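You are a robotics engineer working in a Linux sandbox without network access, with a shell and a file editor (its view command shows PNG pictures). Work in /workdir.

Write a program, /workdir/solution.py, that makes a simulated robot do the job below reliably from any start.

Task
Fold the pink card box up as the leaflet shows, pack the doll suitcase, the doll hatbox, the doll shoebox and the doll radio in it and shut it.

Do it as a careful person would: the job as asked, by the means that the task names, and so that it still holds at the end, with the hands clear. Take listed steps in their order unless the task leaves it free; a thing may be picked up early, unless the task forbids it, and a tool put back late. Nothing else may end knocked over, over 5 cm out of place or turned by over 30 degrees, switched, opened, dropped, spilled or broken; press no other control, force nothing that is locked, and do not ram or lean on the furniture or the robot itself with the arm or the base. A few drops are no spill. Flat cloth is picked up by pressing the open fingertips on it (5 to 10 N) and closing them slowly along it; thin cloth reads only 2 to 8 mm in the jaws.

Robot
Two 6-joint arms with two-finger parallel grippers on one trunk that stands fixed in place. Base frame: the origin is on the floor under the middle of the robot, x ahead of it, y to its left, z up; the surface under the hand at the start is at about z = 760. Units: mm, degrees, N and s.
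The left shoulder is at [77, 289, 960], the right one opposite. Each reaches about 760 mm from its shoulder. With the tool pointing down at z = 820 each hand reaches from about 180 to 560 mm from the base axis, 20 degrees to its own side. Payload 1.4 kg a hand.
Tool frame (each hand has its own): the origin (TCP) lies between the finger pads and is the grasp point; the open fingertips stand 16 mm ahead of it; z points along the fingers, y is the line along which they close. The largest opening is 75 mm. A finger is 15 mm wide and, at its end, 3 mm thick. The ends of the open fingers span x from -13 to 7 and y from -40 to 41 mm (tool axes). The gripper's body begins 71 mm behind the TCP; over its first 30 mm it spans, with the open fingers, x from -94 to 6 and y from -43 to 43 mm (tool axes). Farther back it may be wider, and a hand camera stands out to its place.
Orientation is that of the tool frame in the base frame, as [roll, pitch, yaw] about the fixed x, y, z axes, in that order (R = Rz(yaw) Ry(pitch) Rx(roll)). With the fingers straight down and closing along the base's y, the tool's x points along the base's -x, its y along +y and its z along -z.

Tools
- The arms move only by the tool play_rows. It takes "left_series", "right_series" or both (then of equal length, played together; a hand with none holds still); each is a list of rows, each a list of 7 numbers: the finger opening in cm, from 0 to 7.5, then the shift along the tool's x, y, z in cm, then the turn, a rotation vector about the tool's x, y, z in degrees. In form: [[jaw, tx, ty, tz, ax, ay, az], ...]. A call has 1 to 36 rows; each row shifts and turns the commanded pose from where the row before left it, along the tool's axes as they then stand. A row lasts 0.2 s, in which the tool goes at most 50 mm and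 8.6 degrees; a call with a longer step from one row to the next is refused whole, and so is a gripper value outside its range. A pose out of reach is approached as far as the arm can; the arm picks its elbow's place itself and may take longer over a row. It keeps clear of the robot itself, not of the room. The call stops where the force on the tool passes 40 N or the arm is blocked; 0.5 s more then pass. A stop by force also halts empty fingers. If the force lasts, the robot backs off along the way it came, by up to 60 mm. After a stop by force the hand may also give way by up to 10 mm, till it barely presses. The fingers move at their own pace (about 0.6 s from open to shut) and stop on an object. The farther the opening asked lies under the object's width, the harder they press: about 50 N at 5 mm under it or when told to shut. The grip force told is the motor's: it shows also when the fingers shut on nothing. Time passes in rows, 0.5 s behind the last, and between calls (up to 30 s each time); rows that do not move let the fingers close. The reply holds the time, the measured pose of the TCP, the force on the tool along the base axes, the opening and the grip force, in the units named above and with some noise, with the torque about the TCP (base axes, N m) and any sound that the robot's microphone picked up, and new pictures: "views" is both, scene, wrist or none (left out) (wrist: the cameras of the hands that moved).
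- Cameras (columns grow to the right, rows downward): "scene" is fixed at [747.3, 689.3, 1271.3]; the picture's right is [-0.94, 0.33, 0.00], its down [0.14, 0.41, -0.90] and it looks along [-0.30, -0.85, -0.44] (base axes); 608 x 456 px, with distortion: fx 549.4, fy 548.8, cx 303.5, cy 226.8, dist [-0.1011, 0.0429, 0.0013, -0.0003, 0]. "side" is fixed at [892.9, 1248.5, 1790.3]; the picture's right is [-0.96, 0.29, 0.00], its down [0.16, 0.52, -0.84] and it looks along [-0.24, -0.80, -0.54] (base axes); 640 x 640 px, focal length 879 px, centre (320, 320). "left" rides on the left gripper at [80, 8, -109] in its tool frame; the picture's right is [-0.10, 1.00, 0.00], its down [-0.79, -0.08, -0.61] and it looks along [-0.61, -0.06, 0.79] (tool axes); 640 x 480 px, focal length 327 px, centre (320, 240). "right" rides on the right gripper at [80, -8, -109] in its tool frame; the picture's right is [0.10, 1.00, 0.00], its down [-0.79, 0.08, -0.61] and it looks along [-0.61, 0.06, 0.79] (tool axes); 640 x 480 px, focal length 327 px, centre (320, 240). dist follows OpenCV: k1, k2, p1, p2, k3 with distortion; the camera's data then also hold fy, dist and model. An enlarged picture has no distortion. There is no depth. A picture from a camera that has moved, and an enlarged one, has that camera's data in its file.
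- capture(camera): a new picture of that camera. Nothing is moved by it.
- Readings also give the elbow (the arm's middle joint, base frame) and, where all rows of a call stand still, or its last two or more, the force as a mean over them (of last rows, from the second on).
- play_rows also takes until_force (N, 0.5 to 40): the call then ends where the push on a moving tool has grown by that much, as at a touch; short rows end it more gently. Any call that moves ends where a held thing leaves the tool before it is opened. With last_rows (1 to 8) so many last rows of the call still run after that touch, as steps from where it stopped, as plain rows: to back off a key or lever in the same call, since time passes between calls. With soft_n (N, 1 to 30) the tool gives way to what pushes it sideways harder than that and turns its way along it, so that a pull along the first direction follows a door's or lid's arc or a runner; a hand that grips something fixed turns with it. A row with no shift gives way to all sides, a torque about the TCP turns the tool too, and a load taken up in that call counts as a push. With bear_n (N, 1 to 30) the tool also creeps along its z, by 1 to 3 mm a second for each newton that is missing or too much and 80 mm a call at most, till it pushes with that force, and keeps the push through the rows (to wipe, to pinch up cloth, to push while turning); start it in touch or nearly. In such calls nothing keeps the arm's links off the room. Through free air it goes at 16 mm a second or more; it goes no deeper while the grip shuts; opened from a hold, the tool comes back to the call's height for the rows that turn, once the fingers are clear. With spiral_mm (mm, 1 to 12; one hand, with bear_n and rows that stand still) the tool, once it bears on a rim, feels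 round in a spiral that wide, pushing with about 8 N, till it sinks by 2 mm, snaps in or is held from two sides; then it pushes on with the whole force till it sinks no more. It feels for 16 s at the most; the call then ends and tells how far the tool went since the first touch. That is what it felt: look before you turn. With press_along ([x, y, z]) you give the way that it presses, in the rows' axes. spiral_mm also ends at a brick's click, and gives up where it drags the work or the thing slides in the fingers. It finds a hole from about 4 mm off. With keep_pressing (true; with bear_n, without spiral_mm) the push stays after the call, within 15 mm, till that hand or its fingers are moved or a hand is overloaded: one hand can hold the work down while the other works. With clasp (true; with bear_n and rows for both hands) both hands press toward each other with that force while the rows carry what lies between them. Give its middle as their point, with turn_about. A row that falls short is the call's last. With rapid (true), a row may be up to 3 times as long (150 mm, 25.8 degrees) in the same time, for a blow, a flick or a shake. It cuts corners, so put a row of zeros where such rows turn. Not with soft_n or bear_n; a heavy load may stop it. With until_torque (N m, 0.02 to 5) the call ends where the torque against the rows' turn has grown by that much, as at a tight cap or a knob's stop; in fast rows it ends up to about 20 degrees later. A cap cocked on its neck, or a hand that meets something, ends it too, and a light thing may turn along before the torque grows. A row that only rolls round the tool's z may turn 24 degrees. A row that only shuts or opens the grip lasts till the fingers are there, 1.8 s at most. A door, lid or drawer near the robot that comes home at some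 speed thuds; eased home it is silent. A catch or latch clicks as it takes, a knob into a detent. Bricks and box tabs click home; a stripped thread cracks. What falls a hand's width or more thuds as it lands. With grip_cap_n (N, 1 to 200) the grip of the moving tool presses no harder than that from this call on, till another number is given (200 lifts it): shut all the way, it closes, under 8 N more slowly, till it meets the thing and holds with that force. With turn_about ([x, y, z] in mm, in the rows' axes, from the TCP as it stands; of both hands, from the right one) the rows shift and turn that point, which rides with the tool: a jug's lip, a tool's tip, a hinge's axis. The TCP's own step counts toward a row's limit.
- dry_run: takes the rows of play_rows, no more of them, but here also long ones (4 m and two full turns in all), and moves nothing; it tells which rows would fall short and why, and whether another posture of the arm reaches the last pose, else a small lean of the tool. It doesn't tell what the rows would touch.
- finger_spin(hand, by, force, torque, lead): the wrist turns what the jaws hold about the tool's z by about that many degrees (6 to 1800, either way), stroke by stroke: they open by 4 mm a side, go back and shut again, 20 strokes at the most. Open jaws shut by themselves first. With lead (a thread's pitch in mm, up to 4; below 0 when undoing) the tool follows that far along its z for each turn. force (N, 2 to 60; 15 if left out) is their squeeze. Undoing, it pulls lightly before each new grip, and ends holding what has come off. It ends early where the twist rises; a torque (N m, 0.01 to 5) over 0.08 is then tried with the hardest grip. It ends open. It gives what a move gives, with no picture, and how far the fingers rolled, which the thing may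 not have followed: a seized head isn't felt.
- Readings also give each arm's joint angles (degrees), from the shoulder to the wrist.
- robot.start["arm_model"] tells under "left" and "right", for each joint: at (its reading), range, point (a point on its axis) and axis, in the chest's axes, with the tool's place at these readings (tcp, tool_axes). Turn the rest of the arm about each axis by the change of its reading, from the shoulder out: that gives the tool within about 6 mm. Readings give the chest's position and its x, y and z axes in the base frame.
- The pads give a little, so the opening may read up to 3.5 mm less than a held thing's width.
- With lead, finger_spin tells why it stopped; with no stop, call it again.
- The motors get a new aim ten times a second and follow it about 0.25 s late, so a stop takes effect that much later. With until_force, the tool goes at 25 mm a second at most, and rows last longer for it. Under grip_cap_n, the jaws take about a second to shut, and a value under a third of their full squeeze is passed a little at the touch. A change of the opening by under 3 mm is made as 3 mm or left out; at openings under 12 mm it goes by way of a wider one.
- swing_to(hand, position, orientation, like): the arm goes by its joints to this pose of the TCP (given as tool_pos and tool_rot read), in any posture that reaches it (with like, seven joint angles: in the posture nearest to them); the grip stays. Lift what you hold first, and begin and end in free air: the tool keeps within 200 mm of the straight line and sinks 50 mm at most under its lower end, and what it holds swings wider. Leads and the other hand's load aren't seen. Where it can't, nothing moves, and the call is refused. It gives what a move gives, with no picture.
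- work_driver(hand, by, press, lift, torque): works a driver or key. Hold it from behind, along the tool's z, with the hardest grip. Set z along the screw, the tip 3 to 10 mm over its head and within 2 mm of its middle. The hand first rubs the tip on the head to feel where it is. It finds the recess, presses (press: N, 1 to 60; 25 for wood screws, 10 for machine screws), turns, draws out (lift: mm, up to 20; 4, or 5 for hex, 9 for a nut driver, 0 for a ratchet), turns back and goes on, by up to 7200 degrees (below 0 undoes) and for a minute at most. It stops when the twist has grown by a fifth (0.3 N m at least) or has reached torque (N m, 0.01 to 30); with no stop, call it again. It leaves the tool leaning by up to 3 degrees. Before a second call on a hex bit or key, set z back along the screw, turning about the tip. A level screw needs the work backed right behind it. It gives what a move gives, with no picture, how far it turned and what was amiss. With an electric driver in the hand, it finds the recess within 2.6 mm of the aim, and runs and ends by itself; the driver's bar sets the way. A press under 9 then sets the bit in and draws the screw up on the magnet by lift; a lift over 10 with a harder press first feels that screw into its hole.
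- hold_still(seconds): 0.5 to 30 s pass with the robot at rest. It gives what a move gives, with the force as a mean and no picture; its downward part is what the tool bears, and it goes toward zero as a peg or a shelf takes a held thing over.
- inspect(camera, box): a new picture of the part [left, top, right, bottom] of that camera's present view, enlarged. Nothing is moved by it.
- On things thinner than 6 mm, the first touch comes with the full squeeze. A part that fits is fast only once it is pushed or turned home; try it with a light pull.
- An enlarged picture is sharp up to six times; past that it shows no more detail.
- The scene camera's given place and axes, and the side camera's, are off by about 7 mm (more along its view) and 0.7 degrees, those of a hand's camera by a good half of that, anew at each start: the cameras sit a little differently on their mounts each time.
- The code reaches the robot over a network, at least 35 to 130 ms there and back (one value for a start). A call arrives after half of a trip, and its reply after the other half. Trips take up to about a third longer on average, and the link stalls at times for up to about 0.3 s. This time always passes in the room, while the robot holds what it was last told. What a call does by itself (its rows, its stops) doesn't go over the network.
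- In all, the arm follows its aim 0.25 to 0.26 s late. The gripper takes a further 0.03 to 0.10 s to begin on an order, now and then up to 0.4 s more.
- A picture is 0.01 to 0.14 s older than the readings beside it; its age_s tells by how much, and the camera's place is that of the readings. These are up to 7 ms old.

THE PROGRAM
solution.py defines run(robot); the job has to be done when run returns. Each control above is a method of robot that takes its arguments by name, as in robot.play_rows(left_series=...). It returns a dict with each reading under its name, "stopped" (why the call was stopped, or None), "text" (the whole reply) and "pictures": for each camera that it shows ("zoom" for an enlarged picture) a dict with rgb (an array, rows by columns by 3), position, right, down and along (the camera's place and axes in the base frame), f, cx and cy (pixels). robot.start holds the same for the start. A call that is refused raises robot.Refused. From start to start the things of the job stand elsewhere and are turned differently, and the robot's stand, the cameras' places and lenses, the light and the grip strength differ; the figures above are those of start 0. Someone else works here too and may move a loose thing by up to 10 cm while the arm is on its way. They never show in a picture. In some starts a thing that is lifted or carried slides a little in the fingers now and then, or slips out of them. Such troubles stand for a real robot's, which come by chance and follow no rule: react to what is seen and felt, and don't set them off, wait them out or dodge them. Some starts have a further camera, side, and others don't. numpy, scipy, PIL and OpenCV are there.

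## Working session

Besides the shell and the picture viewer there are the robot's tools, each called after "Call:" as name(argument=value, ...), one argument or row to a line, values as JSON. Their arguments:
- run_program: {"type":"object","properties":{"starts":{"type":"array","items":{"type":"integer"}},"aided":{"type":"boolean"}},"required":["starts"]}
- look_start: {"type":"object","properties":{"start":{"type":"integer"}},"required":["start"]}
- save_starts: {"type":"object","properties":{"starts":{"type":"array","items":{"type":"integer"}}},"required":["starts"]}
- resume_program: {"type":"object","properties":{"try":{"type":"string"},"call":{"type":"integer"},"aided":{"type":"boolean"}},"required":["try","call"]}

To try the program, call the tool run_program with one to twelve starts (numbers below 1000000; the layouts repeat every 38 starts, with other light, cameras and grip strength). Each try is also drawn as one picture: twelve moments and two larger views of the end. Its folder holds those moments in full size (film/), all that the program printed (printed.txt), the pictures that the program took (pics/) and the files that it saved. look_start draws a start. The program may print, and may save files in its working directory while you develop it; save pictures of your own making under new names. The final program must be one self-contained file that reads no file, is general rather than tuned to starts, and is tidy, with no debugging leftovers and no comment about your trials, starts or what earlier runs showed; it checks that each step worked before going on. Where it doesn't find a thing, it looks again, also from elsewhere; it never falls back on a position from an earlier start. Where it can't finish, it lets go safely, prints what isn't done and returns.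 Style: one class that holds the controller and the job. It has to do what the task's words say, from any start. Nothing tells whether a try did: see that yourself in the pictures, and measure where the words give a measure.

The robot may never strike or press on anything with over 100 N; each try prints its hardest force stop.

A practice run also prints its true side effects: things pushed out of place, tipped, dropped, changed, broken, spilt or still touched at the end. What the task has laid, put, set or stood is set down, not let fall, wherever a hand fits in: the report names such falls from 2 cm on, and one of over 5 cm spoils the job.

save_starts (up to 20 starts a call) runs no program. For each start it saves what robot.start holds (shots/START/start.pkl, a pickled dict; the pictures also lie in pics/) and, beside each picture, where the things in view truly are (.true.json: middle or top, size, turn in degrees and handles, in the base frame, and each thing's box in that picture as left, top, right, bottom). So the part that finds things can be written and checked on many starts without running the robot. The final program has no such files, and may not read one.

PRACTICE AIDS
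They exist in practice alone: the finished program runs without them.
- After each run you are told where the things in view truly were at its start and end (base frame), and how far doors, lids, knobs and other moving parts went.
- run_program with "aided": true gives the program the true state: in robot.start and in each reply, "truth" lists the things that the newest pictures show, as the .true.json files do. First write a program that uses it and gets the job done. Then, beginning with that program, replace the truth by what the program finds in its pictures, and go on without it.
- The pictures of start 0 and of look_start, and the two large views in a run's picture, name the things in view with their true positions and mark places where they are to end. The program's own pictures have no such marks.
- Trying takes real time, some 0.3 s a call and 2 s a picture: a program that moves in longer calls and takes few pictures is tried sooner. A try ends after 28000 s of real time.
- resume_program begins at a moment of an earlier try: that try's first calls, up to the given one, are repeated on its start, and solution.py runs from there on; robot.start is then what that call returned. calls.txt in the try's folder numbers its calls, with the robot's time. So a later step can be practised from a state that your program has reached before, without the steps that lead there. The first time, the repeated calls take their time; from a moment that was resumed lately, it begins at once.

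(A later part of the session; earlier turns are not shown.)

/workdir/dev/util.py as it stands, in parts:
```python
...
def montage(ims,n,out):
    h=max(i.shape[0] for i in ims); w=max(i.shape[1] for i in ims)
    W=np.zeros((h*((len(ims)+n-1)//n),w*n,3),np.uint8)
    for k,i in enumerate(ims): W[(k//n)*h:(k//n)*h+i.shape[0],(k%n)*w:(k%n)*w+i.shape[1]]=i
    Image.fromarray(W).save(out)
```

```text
truly, at the start (base frame, mm): pink card box middle [283.0, -105.0, 761.0], turned -130.0 degrees; doll suitcase middle [558.0, 211.0, 773.0], turned -136.0 degrees; pink card box inside top [284.0, -106.0, 763.0], turned -130.0 degrees; doll hatbox middle [491.0, 149.0, 773.0], turned -140.0 degrees; doll shoebox middle [614.0, 145.0, 773.0], turned -147.0 degrees; doll radio middle [543.0, 86.0, 772.0], turned -134.0 degrees; pink card box front wall middle [210.0, -43.0, 761.0], turned to -0.0 degrees (shut 90.0, open 0.0); pink card box wall top middle [189.0, -25.0, 761.0], turned to -0.0 degrees (shut 90.0, open 0.0); pink card box inner wall middle [168.0, -8.0, 761.0], turned to -0.0 degrees (shut 90.0, open 0.0); pink card box left side middle [361.0, -12.0, 761.0], turned to 0.0 degrees (shut 90.0, open 0.0); pink card box left front ear middle [286.0, 50.0, 761.0], turned to -0.0 degrees (shut 90.0, open 0.0); pink card box back wall middle [356.0, -166.0, 761.0], turned to -0.0 degrees (shut 90.0, open 0.0); pink card box right side middle [205.0, -197.0, 761.0], turned to 0.0 degrees (shut 90.0, open 0.0); pink card box right front ear middle [131.0, -134.0, 761.0], turned to -0.0 degrees (shut 90.0, open 0.0); pink card box left back ear middle [433.0, -73.0, 761.0], turned to 0.0 degrees (shut 90.0, open 0.0); pink card box right back ear middle [278.0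, -258.0, 761.0], turned to 0.0 degrees (shut 90.0, open 0.0)
truly, at the end (base frame, mm): pink card box middle [351.0, -33.0, 761.0], turned -171.0 degrees; doll suitcase middle [308.0, -57.0, 772.0], turned 84.0 degrees; pink card box inside top [351.0, -34.0, 763.0], turned -171.0 degrees; doll hatbox middle [404.0, 0.0, 772.0], turned -165.0 degrees; doll shoebox middle [403.0, -54.0, 772.0], turned -154.0 degrees; doll radio middle [357.0, -19.0, 771.0], turned 111.0 degrees; red dress doll right leg middle [310.0, -439.0, 858.0], turned to 66.0 degrees (shut 0.0, open 90.0); red dress doll head middle [323.0, -493.0, 870.0], turned to 0.3 degrees (shut 0.0, open 50.0); red dress doll middle [320.0, -473.0, 858.0], turned -141.0 degrees; red dress doll left leg middle [314.0, -438.0, 837.0], turned to 25.0 degrees (shut 0.0, open 90.0); toy swing middle [318.0, -459.0, 865.0], turned -125.0 degrees; swing seat middle [315.0, -448.0, 829.0], turned to 5.1 degrees (shut 0.0, open 45.0); pink card box right back ear middle [294.0, -111.0, 785.0], turned to 89.7 degrees (shut 90.0, open 0.0); pink card box back wall middle [362.0, -104.0, 786.0], turned to 87.5 degrees (shut 90.0, open 0.0); big doll right leg middle [195.0, -553.0, 772.0], turned to 0.7 degrees (shut 0.0, open 90.0); big doll left leg middle [183.0, -571.0, 772.0], turned to 0.8 degrees (shut 0.0, open 90.0)
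truly, parts that move: pink card box front wall turns from 90 (shut) to 0 (open) degrees: -0 at the start, -0 to 90.8 on the way, 89.5 at the end; pink card box wall top turns from 90 (shut) to 0 (open) degrees: -0 at the start, -0 to 97.4 on the way, 79.7 at the end; pink card box inner wall turns from 90 (shut) to 0 (open) degrees: -0 at the start, -0 to 110.9 on the way, 99.3 at the end; pink card box left side turns from 90 (shut) to 0 (open) degrees: 0 at the start, 0 to 161.6 on the way, 91.4 at the end; pink card box left front ear turns from 90 (shut) to 0 (open) degrees: -0 at the start, -78.9 to 172 on the way, 89.6 at the end; pink card box back wall turns from 90 (shut) to 0 (open) degrees: -0 at the start, -2.2 to 90.6 on the way, 87.5 at the end; pink card box right side turns from 90 (shut) to 0 (open) degrees: 0 at the start, 0 to 161.9 on the way, 91.5 at the end; pink card box right front ear turns from 90 (shut) to 0 (open) degrees: -0 at the start, -78.9 to 172 on the way, 89.6 at the end
the box is folded, packed and shut

start 428: the program ran to its end; ended at 1523 s after 1253 calls; force stops 0; side effects: none; picture: runs/099_start428/film.png
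truly, at the start (base frame, mm): pink card box middle [468.0, -182.0, 761.0], turned -91.0 degrees; doll suitcase middle [510.0, 119.0, 773.0], turned 105.0 degrees; pink card box inside top [470.0, -182.0, 763.0], turned -91.0 degrees; doll hatbox middle [490.0, 209.0, 773.0], turned 101.0 degrees; doll shoebox middle [426.0, 103.0, 773.0], turned 94.0 degrees; doll radio middle [409.0, 194.0, 772.0], turned 107.0 degrees; pink card box inner wall middle [318.0, -179.0, 761.0], turned to 0.0 degrees (shut 90.0, open 0.0); pink card box left front ear middle [373.0, -59.0, 761.0], turned to -0.0 degrees (shut 90.0, open 0.0); pink card box wall top middle [345.0, -179.0, 761.0], turned to -0.0 degrees (shut 90.0, open 0.0); pink card box front wall middle [372.0, -180.0, 761.0], turned to -0.0 degrees (shut 90.0, open 0.0); pink card box left side middle [470.0, -61.0, 761.0], turned to 0.0 degrees (shut 90.0, open 0.0); pink card box right front ear middle [368.0, -300.0, 761.0], turned to -0.0 degrees (shut 90.0, open 0.0); pink card box right side middle [466.0, -302.0, 761.0], turned to 0.0 degrees (shut 90.0, open 0.0); pink card box left back ear middle [566.0, -63.0, 761.0], turned to 0.0 degrees (shut 90.0, open 0.0); small white tray middle [458.0, 156.0, 765.0], turned 101.0 degrees; pink card box back wall middle [564.0, -184.0, 761.0], turned to -0.0 degrees (shut 90.0, open 0.0)
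truly, at the end (base frame, mm): pink card box middle [402.0, -144.0, 761.0], turned -167.0 degrees; doll suitcase middle [445.0, -164.0, 772.0], turned 32.0 degrees; doll hatbox middle [356.0, -133.0, 772.0], turned 24.0 degrees; doll shoebox middle [359.0, -188.0, 772.0], turned -7.0 degrees; doll radio middle [413.0, -126.0, 771.0], turned 25.0 degrees; pink card box right back ear middle [350.0, -227.0, 785.0], turned to 89.4 degrees (shut 90.0, open 0.0); pink card box right lid wing middle [315.0, -169.0, 790.0], turned to 95.0 degrees (shut 90.0, open 0.0); pink card box right side middle [308.0, -166.0, 786.0], turned to 90.0 degrees (shut 90.0, open 0.0); pink card box back wall middle [418.0, -215.0, 786.0], turned to 87.5 degrees (shut 90.0, open 0.0); pink card box lid middle [404.0, -151.0, 808.0], turned to 94.0 degrees (shut 90.0, open 0.0); pink card box left back ear middle [485.0, -195.0, 785.0], turned to 90.0 degrees (shut 90.0, open 0.0); pink card box right front ear middle [321.0, -93.0, 786.0], turned to 89.6 degrees (shut 90.0, open 0.0); pink card box wall top middle [387.0, -77.0, 810.0], turned to 80.7 degrees (shut 90.0, open 0.0); pink card box lid flap middle [389.0, -86.0, 786.0], turned to 85.7 degrees (shut 90.0, open 0.0); pink card box inner wall middle [388.0, -81.0, 787.0], turned to 98.3 degrees (shut 90.0, open 0.0); pink card box front wall middle [386.0, -74.0, 786.0], turned to 89.5 degrees (shut 90.0, open 0.0)
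truly, parts that move: pink card box inner wall turns from 90 (shut) to 0 (open) degrees: 0 at the start, 0 to 109.4 on the way, 98.3 at the end; pink card box left front ear turns from 90 (shut) to 0 (open) degrees: -0 at the start, -78.9 to 172 on the way, 89.6 at the end; pink card box wall top turns from 90 (shut) to 0 (open) degrees: -0 at the start, -0 to 98.1 on the way, 80.7 at the end; pink card box front wall turns from 90 (shut) to 0 (open) degrees: -0 at the start, -0 to 90.8 on the way, 89.5 at the end; pink card box left side turns from 90 (shut) to 0 (open) degrees: 0 at the start, 0 to 161.9 on the way, 91.6 at the end; pink card box right front ear turns from 90 (shut) to 0 (open) degrees: -0 at the start, -78.9 to 172 on the way, 89.6 at the end; pink card box right side turns from 90 (shut) to 0 (open) degrees: 0 at the start, 0 to 161.4 on the way, 90 at the end; pink card box left back ear turns from 90 (shut) to 0 (open) degrees: 0 at the start, -78.9 to 172 on the way, 90 at the end
the box has slipped in the fingers
the box is folded, packed and shut

start 429: the program ran to its end; ended at 2160 s after 1735 calls; force stops 1, the hardest at 48 N; side effects: none; picture: runs/099_start429/film.png
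truly, at the start (base frame, mm): pink card box middle [263.0, -172.0, 761.0], turned -161.0 degrees; doll suitcase middle [465.0, 8.0, 773.0], turned 46.0 degrees; pink card box inside top [264.0, -174.0, 763.0], turned -161.0 degrees; doll hatbox middle [531.0, 72.0, 773.0], turned 42.0 degrees; doll shoebox middle [407.0, 72.0, 773.0], turned 35.0 degrees; doll radio middle [476.0, 133.0, 772.0], turned 48.0 degrees; pink card box left side middle [377.0, -133.0, 761.0], turned to 0.0 degrees (shut 90.0, open 0.0); pink card box front wall middle [232.0, -82.0, 761.0], turned to -0.0 degrees (shut 90.0, open 0.0); pink card box back wall middle [294.0, -263.0, 761.0], turned to -0.0 degrees (shut 90.0, open 0.0); pink card box left front ear middle [346.0, -41.0, 761.0], turned to -0.0 degrees (shut 90.0, open 0.0); pink card box wall top middle [223.0, -56.0, 761.0], turned to -0.0 degrees (shut 90.0, open 0.0); pink card box left back ear middle [408.0, -224.0, 761.0], turned to 0.0 degrees (shut 90.0, open 0.0); pink card box inner wall middle [215.0, -31.0, 761.0], turned to 0.0 degrees (shut 90.0, open 0.0); pink card box right side middle [149.0, -212.0, 761.0], turned to 0.0 degrees (shut 90.0, open 0.0); twist tie middle [474.0, -173.0, 764.0], turned -135.0 degrees; pink card box right front ear middle [118.0, -119.0, 761.0], turned to -0.0 degrees (shut 90.0, open 0.0)
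truly, at the end (base frame, mm): pink card box middle [316.0, -155.0, 761.0], turned -3.0 degrees; doll suitcase middle [364.0, -163.0, 772.0], turned -75.0 degrees; pink card box inside top [316.0, -154.0, 763.0], turned -3.0 degrees; doll hatbox middle [265.0, -180.0, 772.0], turned 138.0 degrees; doll shoebox middle [271.0, -119.0, 772.0], turned -155.0 degrees; doll radio middle [317.0, -176.0, 771.0], turned 100.0 degrees; pink card box wall top middle [312.0, -224.0, 810.0], turned to 80.4 degrees (shut 90.0, open 0.0); red dress doll right leg middle [204.0, -545.0, 858.0], turned to 66.0 degrees (shut 0.0, open 90.0); red dress doll right arm middle [211.0, -574.0, 876.0], turned to 45.5 degrees (shut 0.0, open 170.0); pink card box front wall middle [311.0, -227.0, 786.0], turned to 89.5 degrees (shut 90.0, open 0.0); pink card box inner wall middle [312.0, -220.0, 787.0], turned to 98.6 degrees (shut 90.0, open 0.0); pink card box lid flap middle [312.0, -216.0, 786.0], turned to 85.8 degrees (shut 90.0, open 0.0); pink card box left front ear middle [245.0, -220.0, 785.0], turned to 89.6 degrees (shut 90.0, open 0.0); red dress doll left leg middle [208.0, -544.0, 837.0], turned to 25.0 degrees (shut 0.0, open 90.0); red dress doll middle [214.0, -579.0, 858.0], turned -141.0 degrees; pink card box right front ear middle [379.0, -228.0, 785.0], turned to 89.6 degrees (shut 90.0, open 0.0)
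truly, parts that move: pink card box left side turns from 90 (shut) to 0 (open) degrees: 0 at the start, 0 to 161.5 on the way, 90.7 at the end; pink card box front wall turns from 90 (shut) to 0 (open) degrees: -0 at the start, -0 to 91 on the way, 89.5 at the end; pink card box back wall turns from 90 (shut) to 0 (open) degrees: -0 at the start, -1.1 to 90.6 on the way, 87.5 at the end; pink card box left front ear turns from 90 (shut) to 0 (open) degrees: -0 at the start, -78.9 to 172 on the way, 89.6 at the end; pink card box wall top turns from 90 (shut) to 0 (open) degrees: -0 at the start, -0 to 98 on the way, 80.4 at the end; pink card box left back ear turns from 90 (shut) to 0 (open) degrees: 0 at the start, -78.9 to 172 on the way, 89.5 at the end; pink card box inner wall turns from 90 (shut) to 0 (open) degrees: 0 at the start, 0 to 111.3 on the way, 98.6 at the end; pink card box right side turns from 90 (shut) to 0 (open) degrees: 0 at the start, 0 to 147.3 on the way, 90.4 at the end
the box has slipped in the fingers
the right arm was stopped: stopped in row 9 (right hand): the force on the tool passed its limit at 48 N (the readings are from after the stop); the commanded pose is now the measured one
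the box has slipped in the fingers
the right arm would fall short: row 10, 11, 12, 13 (row 10: the arm would meet the robot's body; short by 6.0 mm and 1.0 degrees; no clear posture reaches the last pose from here; it does with the tool turned by [-26.0, 14.0, -2.0] degrees about the base axes)
the box is folded, packed and shut

start 430: the program ran to its end; ended at 1863 s after 1369 calls; force stops 1, the hardest at 42 N; side effects: none; picture: runs/099_start430/film.png
truly, at the start (base frame, mm): pink card box middle [400.0, -126.0, 761.0], turned -142.0 degrees; doll suitcase middle [666.0, 217.0, 773.0], turned -141.0 degrees; pink card box inside top [401.0, -127.0, 763.0], turned -142.0 degrees; doll hatbox middle [594.0, 160.0, 773.0], turned -145.0 degrees; doll shoebox middle [716.0, 147.0, 773.0], turned -152.0 degrees; doll radio middle [641.0, 93.0, 772.0], turned -139.0 degrees; pink card box right front ear middle [245.0, -124.0, 761.0], turned to -0.0 degrees (shut 90.0, open 0.0); pink card box right side middle [305.0, -200.0, 761.0], turned to 0.0 degrees (shut 90.0, open 0.0); pink card box front wall middle [341.0, -50.0, 761.0], turned to -0.0 degrees (shut 90.0, open 0.0); pink card box wall top middle [324.0, -29.0, 761.0], turned to -0.0 degrees (shut 90.0, open 0.0); pink card box inner wall middle [307.0, -8.0, 761.0], turned to 0.0 degrees (shut 90.0, open 0.0); pink card box right back ear middle [364.0, -275.0, 761.0], turned to 0.0 degrees (shut 90.0, open 0.0); pink card box left front ear middle [434.0, 26.0, 761.0], turned to -0.0 degrees (shut 90.0, open 0.0); pink card box back wall middle [459.0, -201.0, 761.0], turned to -0.0 degrees (shut 90.0, open 0.0); pink card box left side middle [495.0, -51.0, 761.0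], turned to 0.0 degrees (shut 90.0, open 0.0); red dress doll right leg middle [381.0, -439.0, 858.0], turned to 66.0 degrees (shut 0.0, open 90.0)
truly, at the end (base frame, mm): pink card box middle [388.0, -55.0, 761.0], turned 158.0 degrees; doll suitcase middle [425.0, -85.0, 772.0], turned 95.0 degrees; pink card box inside top [388.0, -56.0, 763.0], turned 158.0 degrees; doll hatbox middle [321.0, -65.0, 772.0], turned 120.0 degrees; doll shoebox middle [372.0, -64.0, 772.0], turned 81.0 degrees; doll radio middle [362.0, -16.0, 771.0], turned 156.0 degrees; red dress doll right arm middle [387.0, -469.0, 876.0], turned to 45.5 degrees (shut 0.0, open 170.0); red dress doll right leg middle [380.0, -440.0, 858.0], turned to 66.0 degrees (shut 0.0, open 90.0); red dress doll middle [390.0, -474.0, 858.0], turned -140.0 degrees; red dress doll head middle [393.0, -494.0, 870.0], turned to 0.2 degrees (shut 0.0, open 50.0); red dress doll left leg middle [383.0, -439.0, 837.0], turned to 25.0 degrees (shut 0.0, open 90.0); toy swing middle [388.0, -460.0, 865.0], turned -125.0 degrees; red dress doll left arm middle [374.0, -480.0, 849.0], turned to 44.2 degrees (shut 0.0, open 170.0); swing seat middle [385.0, -449.0, 829.0], turned to 5.2 degrees (shut 0.0, open 45.0); doll shoe middle [178.0, -501.0, 773.0], turned -135.0 degrees; pink card box back wall middle [362.0, -122.0, 786.0], turned to 87.6 degrees (shut 90.0, open 0.0)
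truly, parts that move: pink card box right front ear turns from 90 (shut) to 0 (open) degrees: -0 at the start, -78.9 to 172 on the way, 89.6 at the end; pink card box right side turns from 90 (shut) to 0 (open) degrees: 0 at the start, 0 to 161.6 on the way, 91.4 at the end; pink card box front wall turns from 90 (shut) to 0 (open) degrees: -0 at the start, -0 to 90.9 on the way, 89.4 at the end; pink card box wall top turns from 90 (shut) to 0 (open) degrees: -0 at the start, -0 to 97.1 on the way, 83.8 at the end; pink card box inner wall turns from 90 (shut) to 0 (open) degrees: 0 at the start, 0 to 109.5 on the way, 95.2 at the end; pink card box right back ear turns from 90 (shut) to 0 (open) degrees: 0 at the start, -78.9 to 172 on the way, 90 at the end; pink card box left front ear turns from 90 (shut) to 0 (open) degrees: -0 at the start, -78.9 to 172 on the way, 89.6 at the end; pink card box back wall turns from 90 (shut) to 0 (open) degrees: -0 at the start, -2.5 to 90.7 on the way, 87.6 at the end
the box is folded, packed and shut

start 431: the program ran to its end; ended at 1679 s after 1285 calls; force stops 0; side effects: none; picture: runs/099_start431/film.png
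truly, at the start (base frame, mm): pink card box middle [301.0, -158.0, 761.0], turned -128.0 degrees; doll suitcase middle [543.0, 121.0, 773.0], turned 148.0 degrees; pink card box inside top [302.0, -159.0, 763.0], turned -128.0 degrees; doll hatbox middle [466.0, 171.0, 773.0], turned 144.0 degrees; doll shoebox middle [493.0, 51.0, 773.0], turned 137.0 degrees; doll radio middle [418.0, 104.0, 772.0], turned 150.0 degrees; pink card box left side middle [375.0, -63.0, 761.0], turned to 0.0 degrees (shut 90.0, open 0.0); pink card box front wall middle [225.0, -99.0, 761.0], turned to -0.0 degrees (shut 90.0, open 0.0); pink card box left front ear middle [298.0, -3.0, 761.0], turned to -0.0 degrees (shut 90.0, open 0.0); pink card box wall top middle [204.0, -82.0, 761.0], turned to -0.0 degrees (shut 90.0, open 0.0); pink card box back wall middle [376.0, -217.0, 761.0], turned to -0.0 degrees (shut 90.0, open 0.0); pink card box left back ear middle [450.0, -122.0, 761.0], turned to 0.0 degrees (shut 90.0, open 0.0); pink card box inner wall middle [183.0, -65.0, 761.0], turned to 0.0 degrees (shut 90.0, open 0.0); pink card box right side middle [226.0, -253.0, 761.0], turned to 0.0 degrees (shut 90.0, open 0.0); pink card box right front ear middle [150.0, -193.0, 761.0], turned to -0.0 degrees (shut 90.0, open 0.0); twist tie middle [510.0, -138.0, 764.0], turned -135.0 degrees
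truly, at the end (base frame, mm): pink card box middle [331.0, -94.0, 761.0], turned -177.0 degrees; doll suitcase middle [288.0, -111.0, 772.0], turned 73.0 degrees; pink card box inside top [331.0, -95.0, 763.0], turned -177.0 degrees; doll hatbox middle [374.0, -70.0, 772.0], turned 94.0 degrees; doll shoebox middle [375.0, -119.0, 772.0], turned 23.0 degrees; doll radio middle [309.0, -61.0, 771.0], turned -1.0 degrees; red dress doll right leg middle [239.0, -510.0, 858.0], turned to 66.0 degrees (shut 0.0, open 90.0); red dress doll left leg middle [243.0, -509.0, 837.0], turned to 25.0 degrees (shut 0.0, open 90.0); red dress doll middle [249.0, -544.0, 858.0], turned -141.0 degrees; red dress doll head middle [253.0, -564.0, 870.0], turned to 0.3 degrees (shut 0.0, open 50.0); toy swing middle [247.0, -530.0, 865.0], turned -125.0 degrees; swing seat middle [245.0, -519.0, 829.0], turned to 5.1 degrees (shut 0.0, open 45.0); pink card box right back ear middle [265.0, -165.0, 785.0], turned to 89.7 degrees (shut 90.0, open 0.0); pink card box back wall middle [334.0, -166.0, 786.0], turned to 87.5 degrees (shut 90.0, open 0.0); pink card box lid middle [331.0, -101.0, 807.0], turned to 94.4 degrees (shut 90.0, open 0.0); pink card box left back ear middle [403.0, -159.0, 785.0], turned to 90.2 degrees (shut 90.0, open 0.0)
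truly, parts that move: pink card box left side turns from 90 (shut) to 0 (open) degrees: 0 at the start, 0 to 161.5 on the way, 91.4 at the end; pink card box front wall turns from 90 (shut) to 0 (open) degrees: -0 at the start, -0 to 90.8 on the way, 89.5 at the end; pink card box left front ear turns from 90 (shut) to 0 (open) degrees: -0 at the start, -78.9 to 172 on the way, 89.6 at the end; pink card box wall top turns from 90 (shut) to 0 (open) degrees: -0 at the start, -0 to 97.2 on the way, 81.2 at the end; pink card box back wall turns from 90 (shut) to 0 (open) degrees: -0 at the start, -1.1 to 90.6 on the way, 87.5 at the end; pink card box left back ear turns from 90 (shut) to 0 (open) degrees: 0 at the start, -78.9 to 172 on the way, 90.2 at the end; pink card box inner wall turns from 90 (shut) to 0 (open) degrees: 0 at the start, 0 to 110.1 on the way, 97.8 at the end; pink card box right side turns from 90 (shut) to 0 (open) degrees: 0 at the start, 0 to 161.7 on the way, 91.5 at the end
the hatbox was not in its place
the box is folded, packed and shut

start 432: the program ran to its end; ended at 1724 s after 1392 calls; force stops 0; side effects: none; picture: runs/099_start432/film.png
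truly, at the start (base frame, mm): pink card box middle [317.0, -145.0, 761.0], turned -124.0 degrees; doll suitcase middle [542.0, 194.0, 773.0], turned -109.0 degrees; pink card box inside top [318.0, -146.0, 763.0], turned -124.0 degrees; doll hatbox middle [509.0, 108.0, 773.0], turned -113.0 degrees; doll shoebox middle [621.0, 160.0, 773.0], turned -120.0 degrees; doll radio middle [584.0, 75.0, 772.0], turned -107.0 degrees; pink card box front wall middle [237.0, -92.0, 761.0], turned to -0.0 degrees (shut 90.0, open 0.0); pink card box left side middle [384.0, -46.0, 761.0], turned to 0.0 degrees (shut 90.0, open 0.0); pink card box wall top middle [215.0, -76.0, 761.0], turned to -0.0 degrees (shut 90.0, open 0.0); pink card box left front ear middle [304.0, 9.0, 761.0], turned to -0.0 degrees (shut 90.0, open 0.0); pink card box back wall middle [396.0, -199.0, 761.0], turned to -0.0 degrees (shut 90.0, open 0.0); pink card box inner wall middle [192.0, -61.0, 761.0], turned to -0.0 degrees (shut 90.0, open 0.0); pink card box left back ear middle [463.0, -99.0, 761.0], turned to 0.0 degrees (shut 90.0, open 0.0); pink card box right side middle [249.0, -245.0, 761.0], turned to 0.0 degrees (shut 90.0, open 0.0); pink card box right front ear middle [168.0, -191.0, 761.0], turned to -0.0 degrees (shut 90.0, open 0.0); pink card box right back ear middle [328.0, -299.0, 761.0], turned to 0.0 degrees (shut 90.0, open 0.0)
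truly, at the end (base frame, mm): pink card box middle [394.0, -77.0, 761.0], turned 155.0 degrees; doll suitcase middle [425.0, -76.0, 772.0], turned 163.0 degrees; pink card box inside top [393.0, -78.0, 763.0], turned 155.0 degrees; doll hatbox middle [358.0, -39.0, 772.0], turned 173.0 degrees; doll shoebox middle [337.0, -89.0, 772.0], turned 146.0 degrees; doll radio middle [418.0, -131.0, 771.0], turned 165.0 degrees; red dress doll right leg middle [345.0, -474.0, 858.0], turned to 66.0 degrees (shut 0.0, open 90.0); red dress doll right arm middle [353.0, -504.0, 876.0], turned to 45.5 degrees (shut 0.0, open 170.0); red dress doll left leg middle [349.0, -474.0, 837.0], turned to 25.0 degrees (shut 0.0, open 90.0); red dress doll middle [355.0, -508.0, 858.0], turned -141.0 degrees; red dress doll head middle [359.0, -529.0, 870.0], turned to 0.3 degrees (shut 0.0, open 50.0); toy swing middle [353.0, -495.0, 865.0], turned -125.0 degrees; red dress doll left arm middle [339.0, -514.0, 849.0], turned to 44.2 degrees (shut 0.0, open 170.0); swing seat middle [351.0, -483.0, 829.0], turned to 5.1 degrees (shut 0.0, open 45.0); pink card box back wall middle [363.0, -143.0, 786.0], turned to 87.5 degrees (shut 90.0, open 0.0); pink card box left back ear middle [427.0, -167.0, 785.0], turned to 90.1 degrees (shut 90.0, open 0.0)
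truly, parts that move: pink card box front wall turns from 90 (shut) to 0 (open) degrees: -0 at the start, -0 to 90.8 on the way, 89.4 at the end; pink card box left side turns from 90 (shut) to 0 (open) degrees: 0 at the start, 0 to 161.5 on the way, 91.6 at the end; pink card box wall top turns from 90 (shut) to 0 (open) degrees: -0 at the start, -0 to 97.4 on the way, 83.4 at the end; pink card box left front ear turns from 90 (shut) to 0 (open) degrees: -0 at the start, -78.9 to 172 on the way, 89.6 at the end; pink card box back wall turns from 90 (shut) to 0 (open) degrees: -0 at the start, -1.8 to 90.6 on the way, 87.5 at the end; pink card box inner wall turns from 90 (shut) to 0 (open) degrees: -0 at the start, -0 to 110.4 on the way, 95.7 at the end; pink card box left back ear turns from 90 (shut) to 0 (open) degrees: 0 at the start, -78.9 to 172 on the way, 90.1 at the end; pink card box right side turns from 90 (shut) to 0 (open) degrees: 0 at the start, 0 to 161.3 on the way, 90.5 at the end
the box has slipped in the fingers
the box is folded, packed and shut
```

```bash
cd /workdir; for s in 423 426; do ls runs/099_start$s/pics | grep png | sort -n | awk -F_ '$1>160' | sed 's/.png//;s/_zoom/z/;s/_left/l/;s/_right/r/' | head -150 | tr '\n' ' '; echo; done
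```

```text
162l 166l 172l 178r 181r 185r 190r 198z 199z 200l 201r 224z 225z 226l 234z 235z 236l 237r 257z 258z 259r 271z 272z 273l 274r 296z 297z 298l 301l 305l 313z 314z 315l 316r 340z 341z 342r 345r 348r 358z 359z 360l 361r 377z 378z 379l 389z 390z 391l 392r 406z 407z 408r 420z 421z 422l 423r 438z 439z 440l 452z 453z 454l 455r 469z 470z 471r 474r 477z 478z 479r 486z 487z 488r 491r 495r 502z 503z 504l 505r 516z 517z 518l 522l 531z 532z 533l 534r 547z 548z 549r 553z 554z 555r 562z 563z 564r 569z 570z 571r 580z 581z 582l 583r 587l 590l 595z 596z 597l 598r 612z 613z 614r 619r 626r 629r 637l 640l 643_scene 644_side 651r 654r 657r 664l 667l 675l 678_scene 679_side 680z 681z 682l 683r 688r 693l 696_scene 697_side 702r 705r 710l 713l 716_scene 717_side 722r 725r 728r 735l 738l 741l 744_scene 745_side 
162l 166l 172l 178l 183r 187r 190r 193r 201z 202z 203l 204r 227z 228z 229l 236z 237z 238l 239r 264z 265z 266l 269l 272l 282z 283z 284l 285r 294r 297r 300r 308z 309z 310l 311r 317z 318z 319l 320r 342z 343z 344l 345r 350z 351z 352l 353r 377z 378z 379r 383r 386r 398z 399z 400l 401r 412z 413z 414r 420r 423r 431z 432z 433l 434r 445z 446z 447r 459r 464l 467_scene 468_side 473r 476r 483l 486l 490_scene 491_side 496z 497z 498l 499r 508z 509z 510l 511r 519r 524l 527_scene 528_side 533z 534z 535l 536r 545z 546z 547l 548r 556r 561l 564_scene 565_side 572r 575r 580l 583l 586_scene 587_side 594z 595z 596l 597r 608z 609z 610r 616r 619r 622z 623z 624r 631z 632z 633r 636r 639r 645z 646z 647r 654z 655z 656r 659r 662r 671z 672z 673l 674r 684z 685z 686l 687r 692r 699l 702_scene 703_side 706r 711z 712z 713l 714r 
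```

View /workdir/runs/099_start423/film.png

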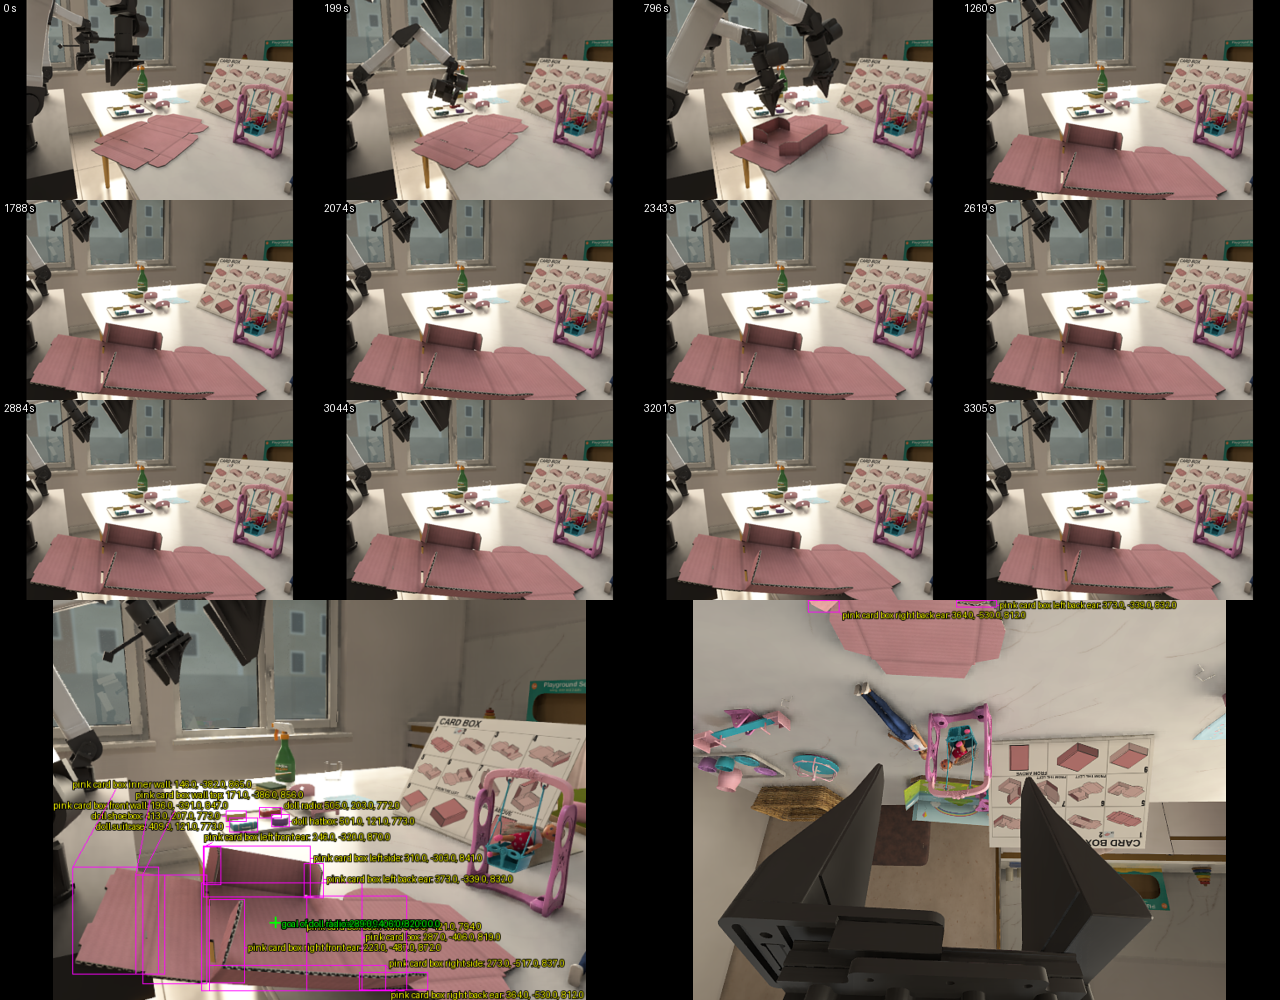

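View /workdir/runs/099_start426/film.png

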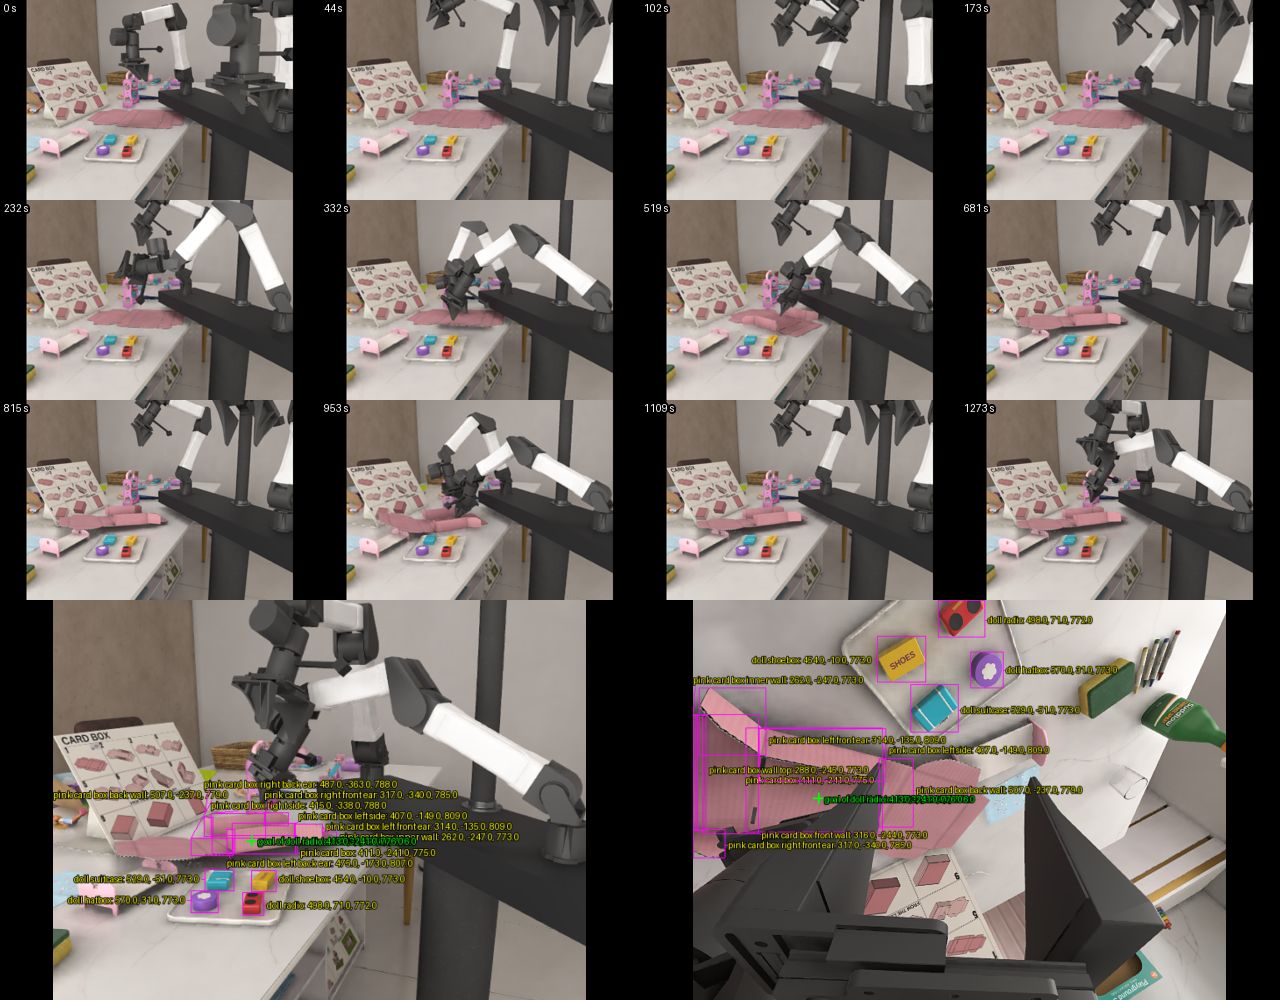

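```bash
cd /workdir/dev; cat > seq.py <<'E'
from util import *
import sys
d=sys.argv[1]; ims=[]
for n in sys.argv[3:]:
    f=glob.glob(f'/workdir/runs/{d}/pics/{int(n):03d}_*.png')[0]
    im=cv2.resize(np.array(Image.open(f).convert('RGB')),(480,360),interpolation=cv2.INTER_AREA); cv2.putText(im,f.split('/')[-1][:-4],(5,20),0,.7,(255,255,0),2); ims.append(im)
montage(ims,4,sys.argv[2])
E
python seq.py 099_start423 a.png 548 554 563 570 569 580 581 595 596 612 613 614; python seq.py 099_start426 b.png 343 351 378 399 413 431 432 445 446 447 467 468; sed -n 545,600p ../runs/099_start423/calls.txt | awk '{printf "%s:%s:%s ",$1,$2,substr($4,1,4)}'
```

```text
545:812.3:dry_ 546:815.8:play 547:815.9:dry_ 548:819.8:play 549:820.0:insp 550:820.1:insp 551:820.2:capt 552:820.4:capt 553:821.8:dry_ 554:823.8:play 555:824.0:dry_ 556:825.0:play 557:825.1:dry_ 558:827.4:play 559:827.5:dry_ 560:829.3:play 561:829.5:dry_ 562:837.1:play 563:837.3:dry_ 564:839.7:play 565:839.8:insp 566:840.0:insp 567:840.1:capt 568:842.0:dry_ 569:845.8:play 570:846.0:dry_ 571:849.4:play 572:849.6:capt 573:851.6:dry_ 574:854.2:play 575:854.4:dry_ 576:860.4:play 577:860.7:dry_ 578:866.1:play 579:866.3:capt 580:866.5:dry_ 581:870.8:play 582:870.9:capt 583:871.1:dry_ 584:878.9:play 585:879.1:dry_ 586:880.9:play 587:881.2:dry_ 588:886.8:play 589:886.9:capt 590:887.1:dry_ 591:889.4:play 592:889.5:capt 593:889.7:dry_ 594:896.3:play 595:896.6:capt 596:896.8:capt 597:904.6:dry_ 598:906.0:play 599:906.3:dry_ 600:914.1:play 
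```

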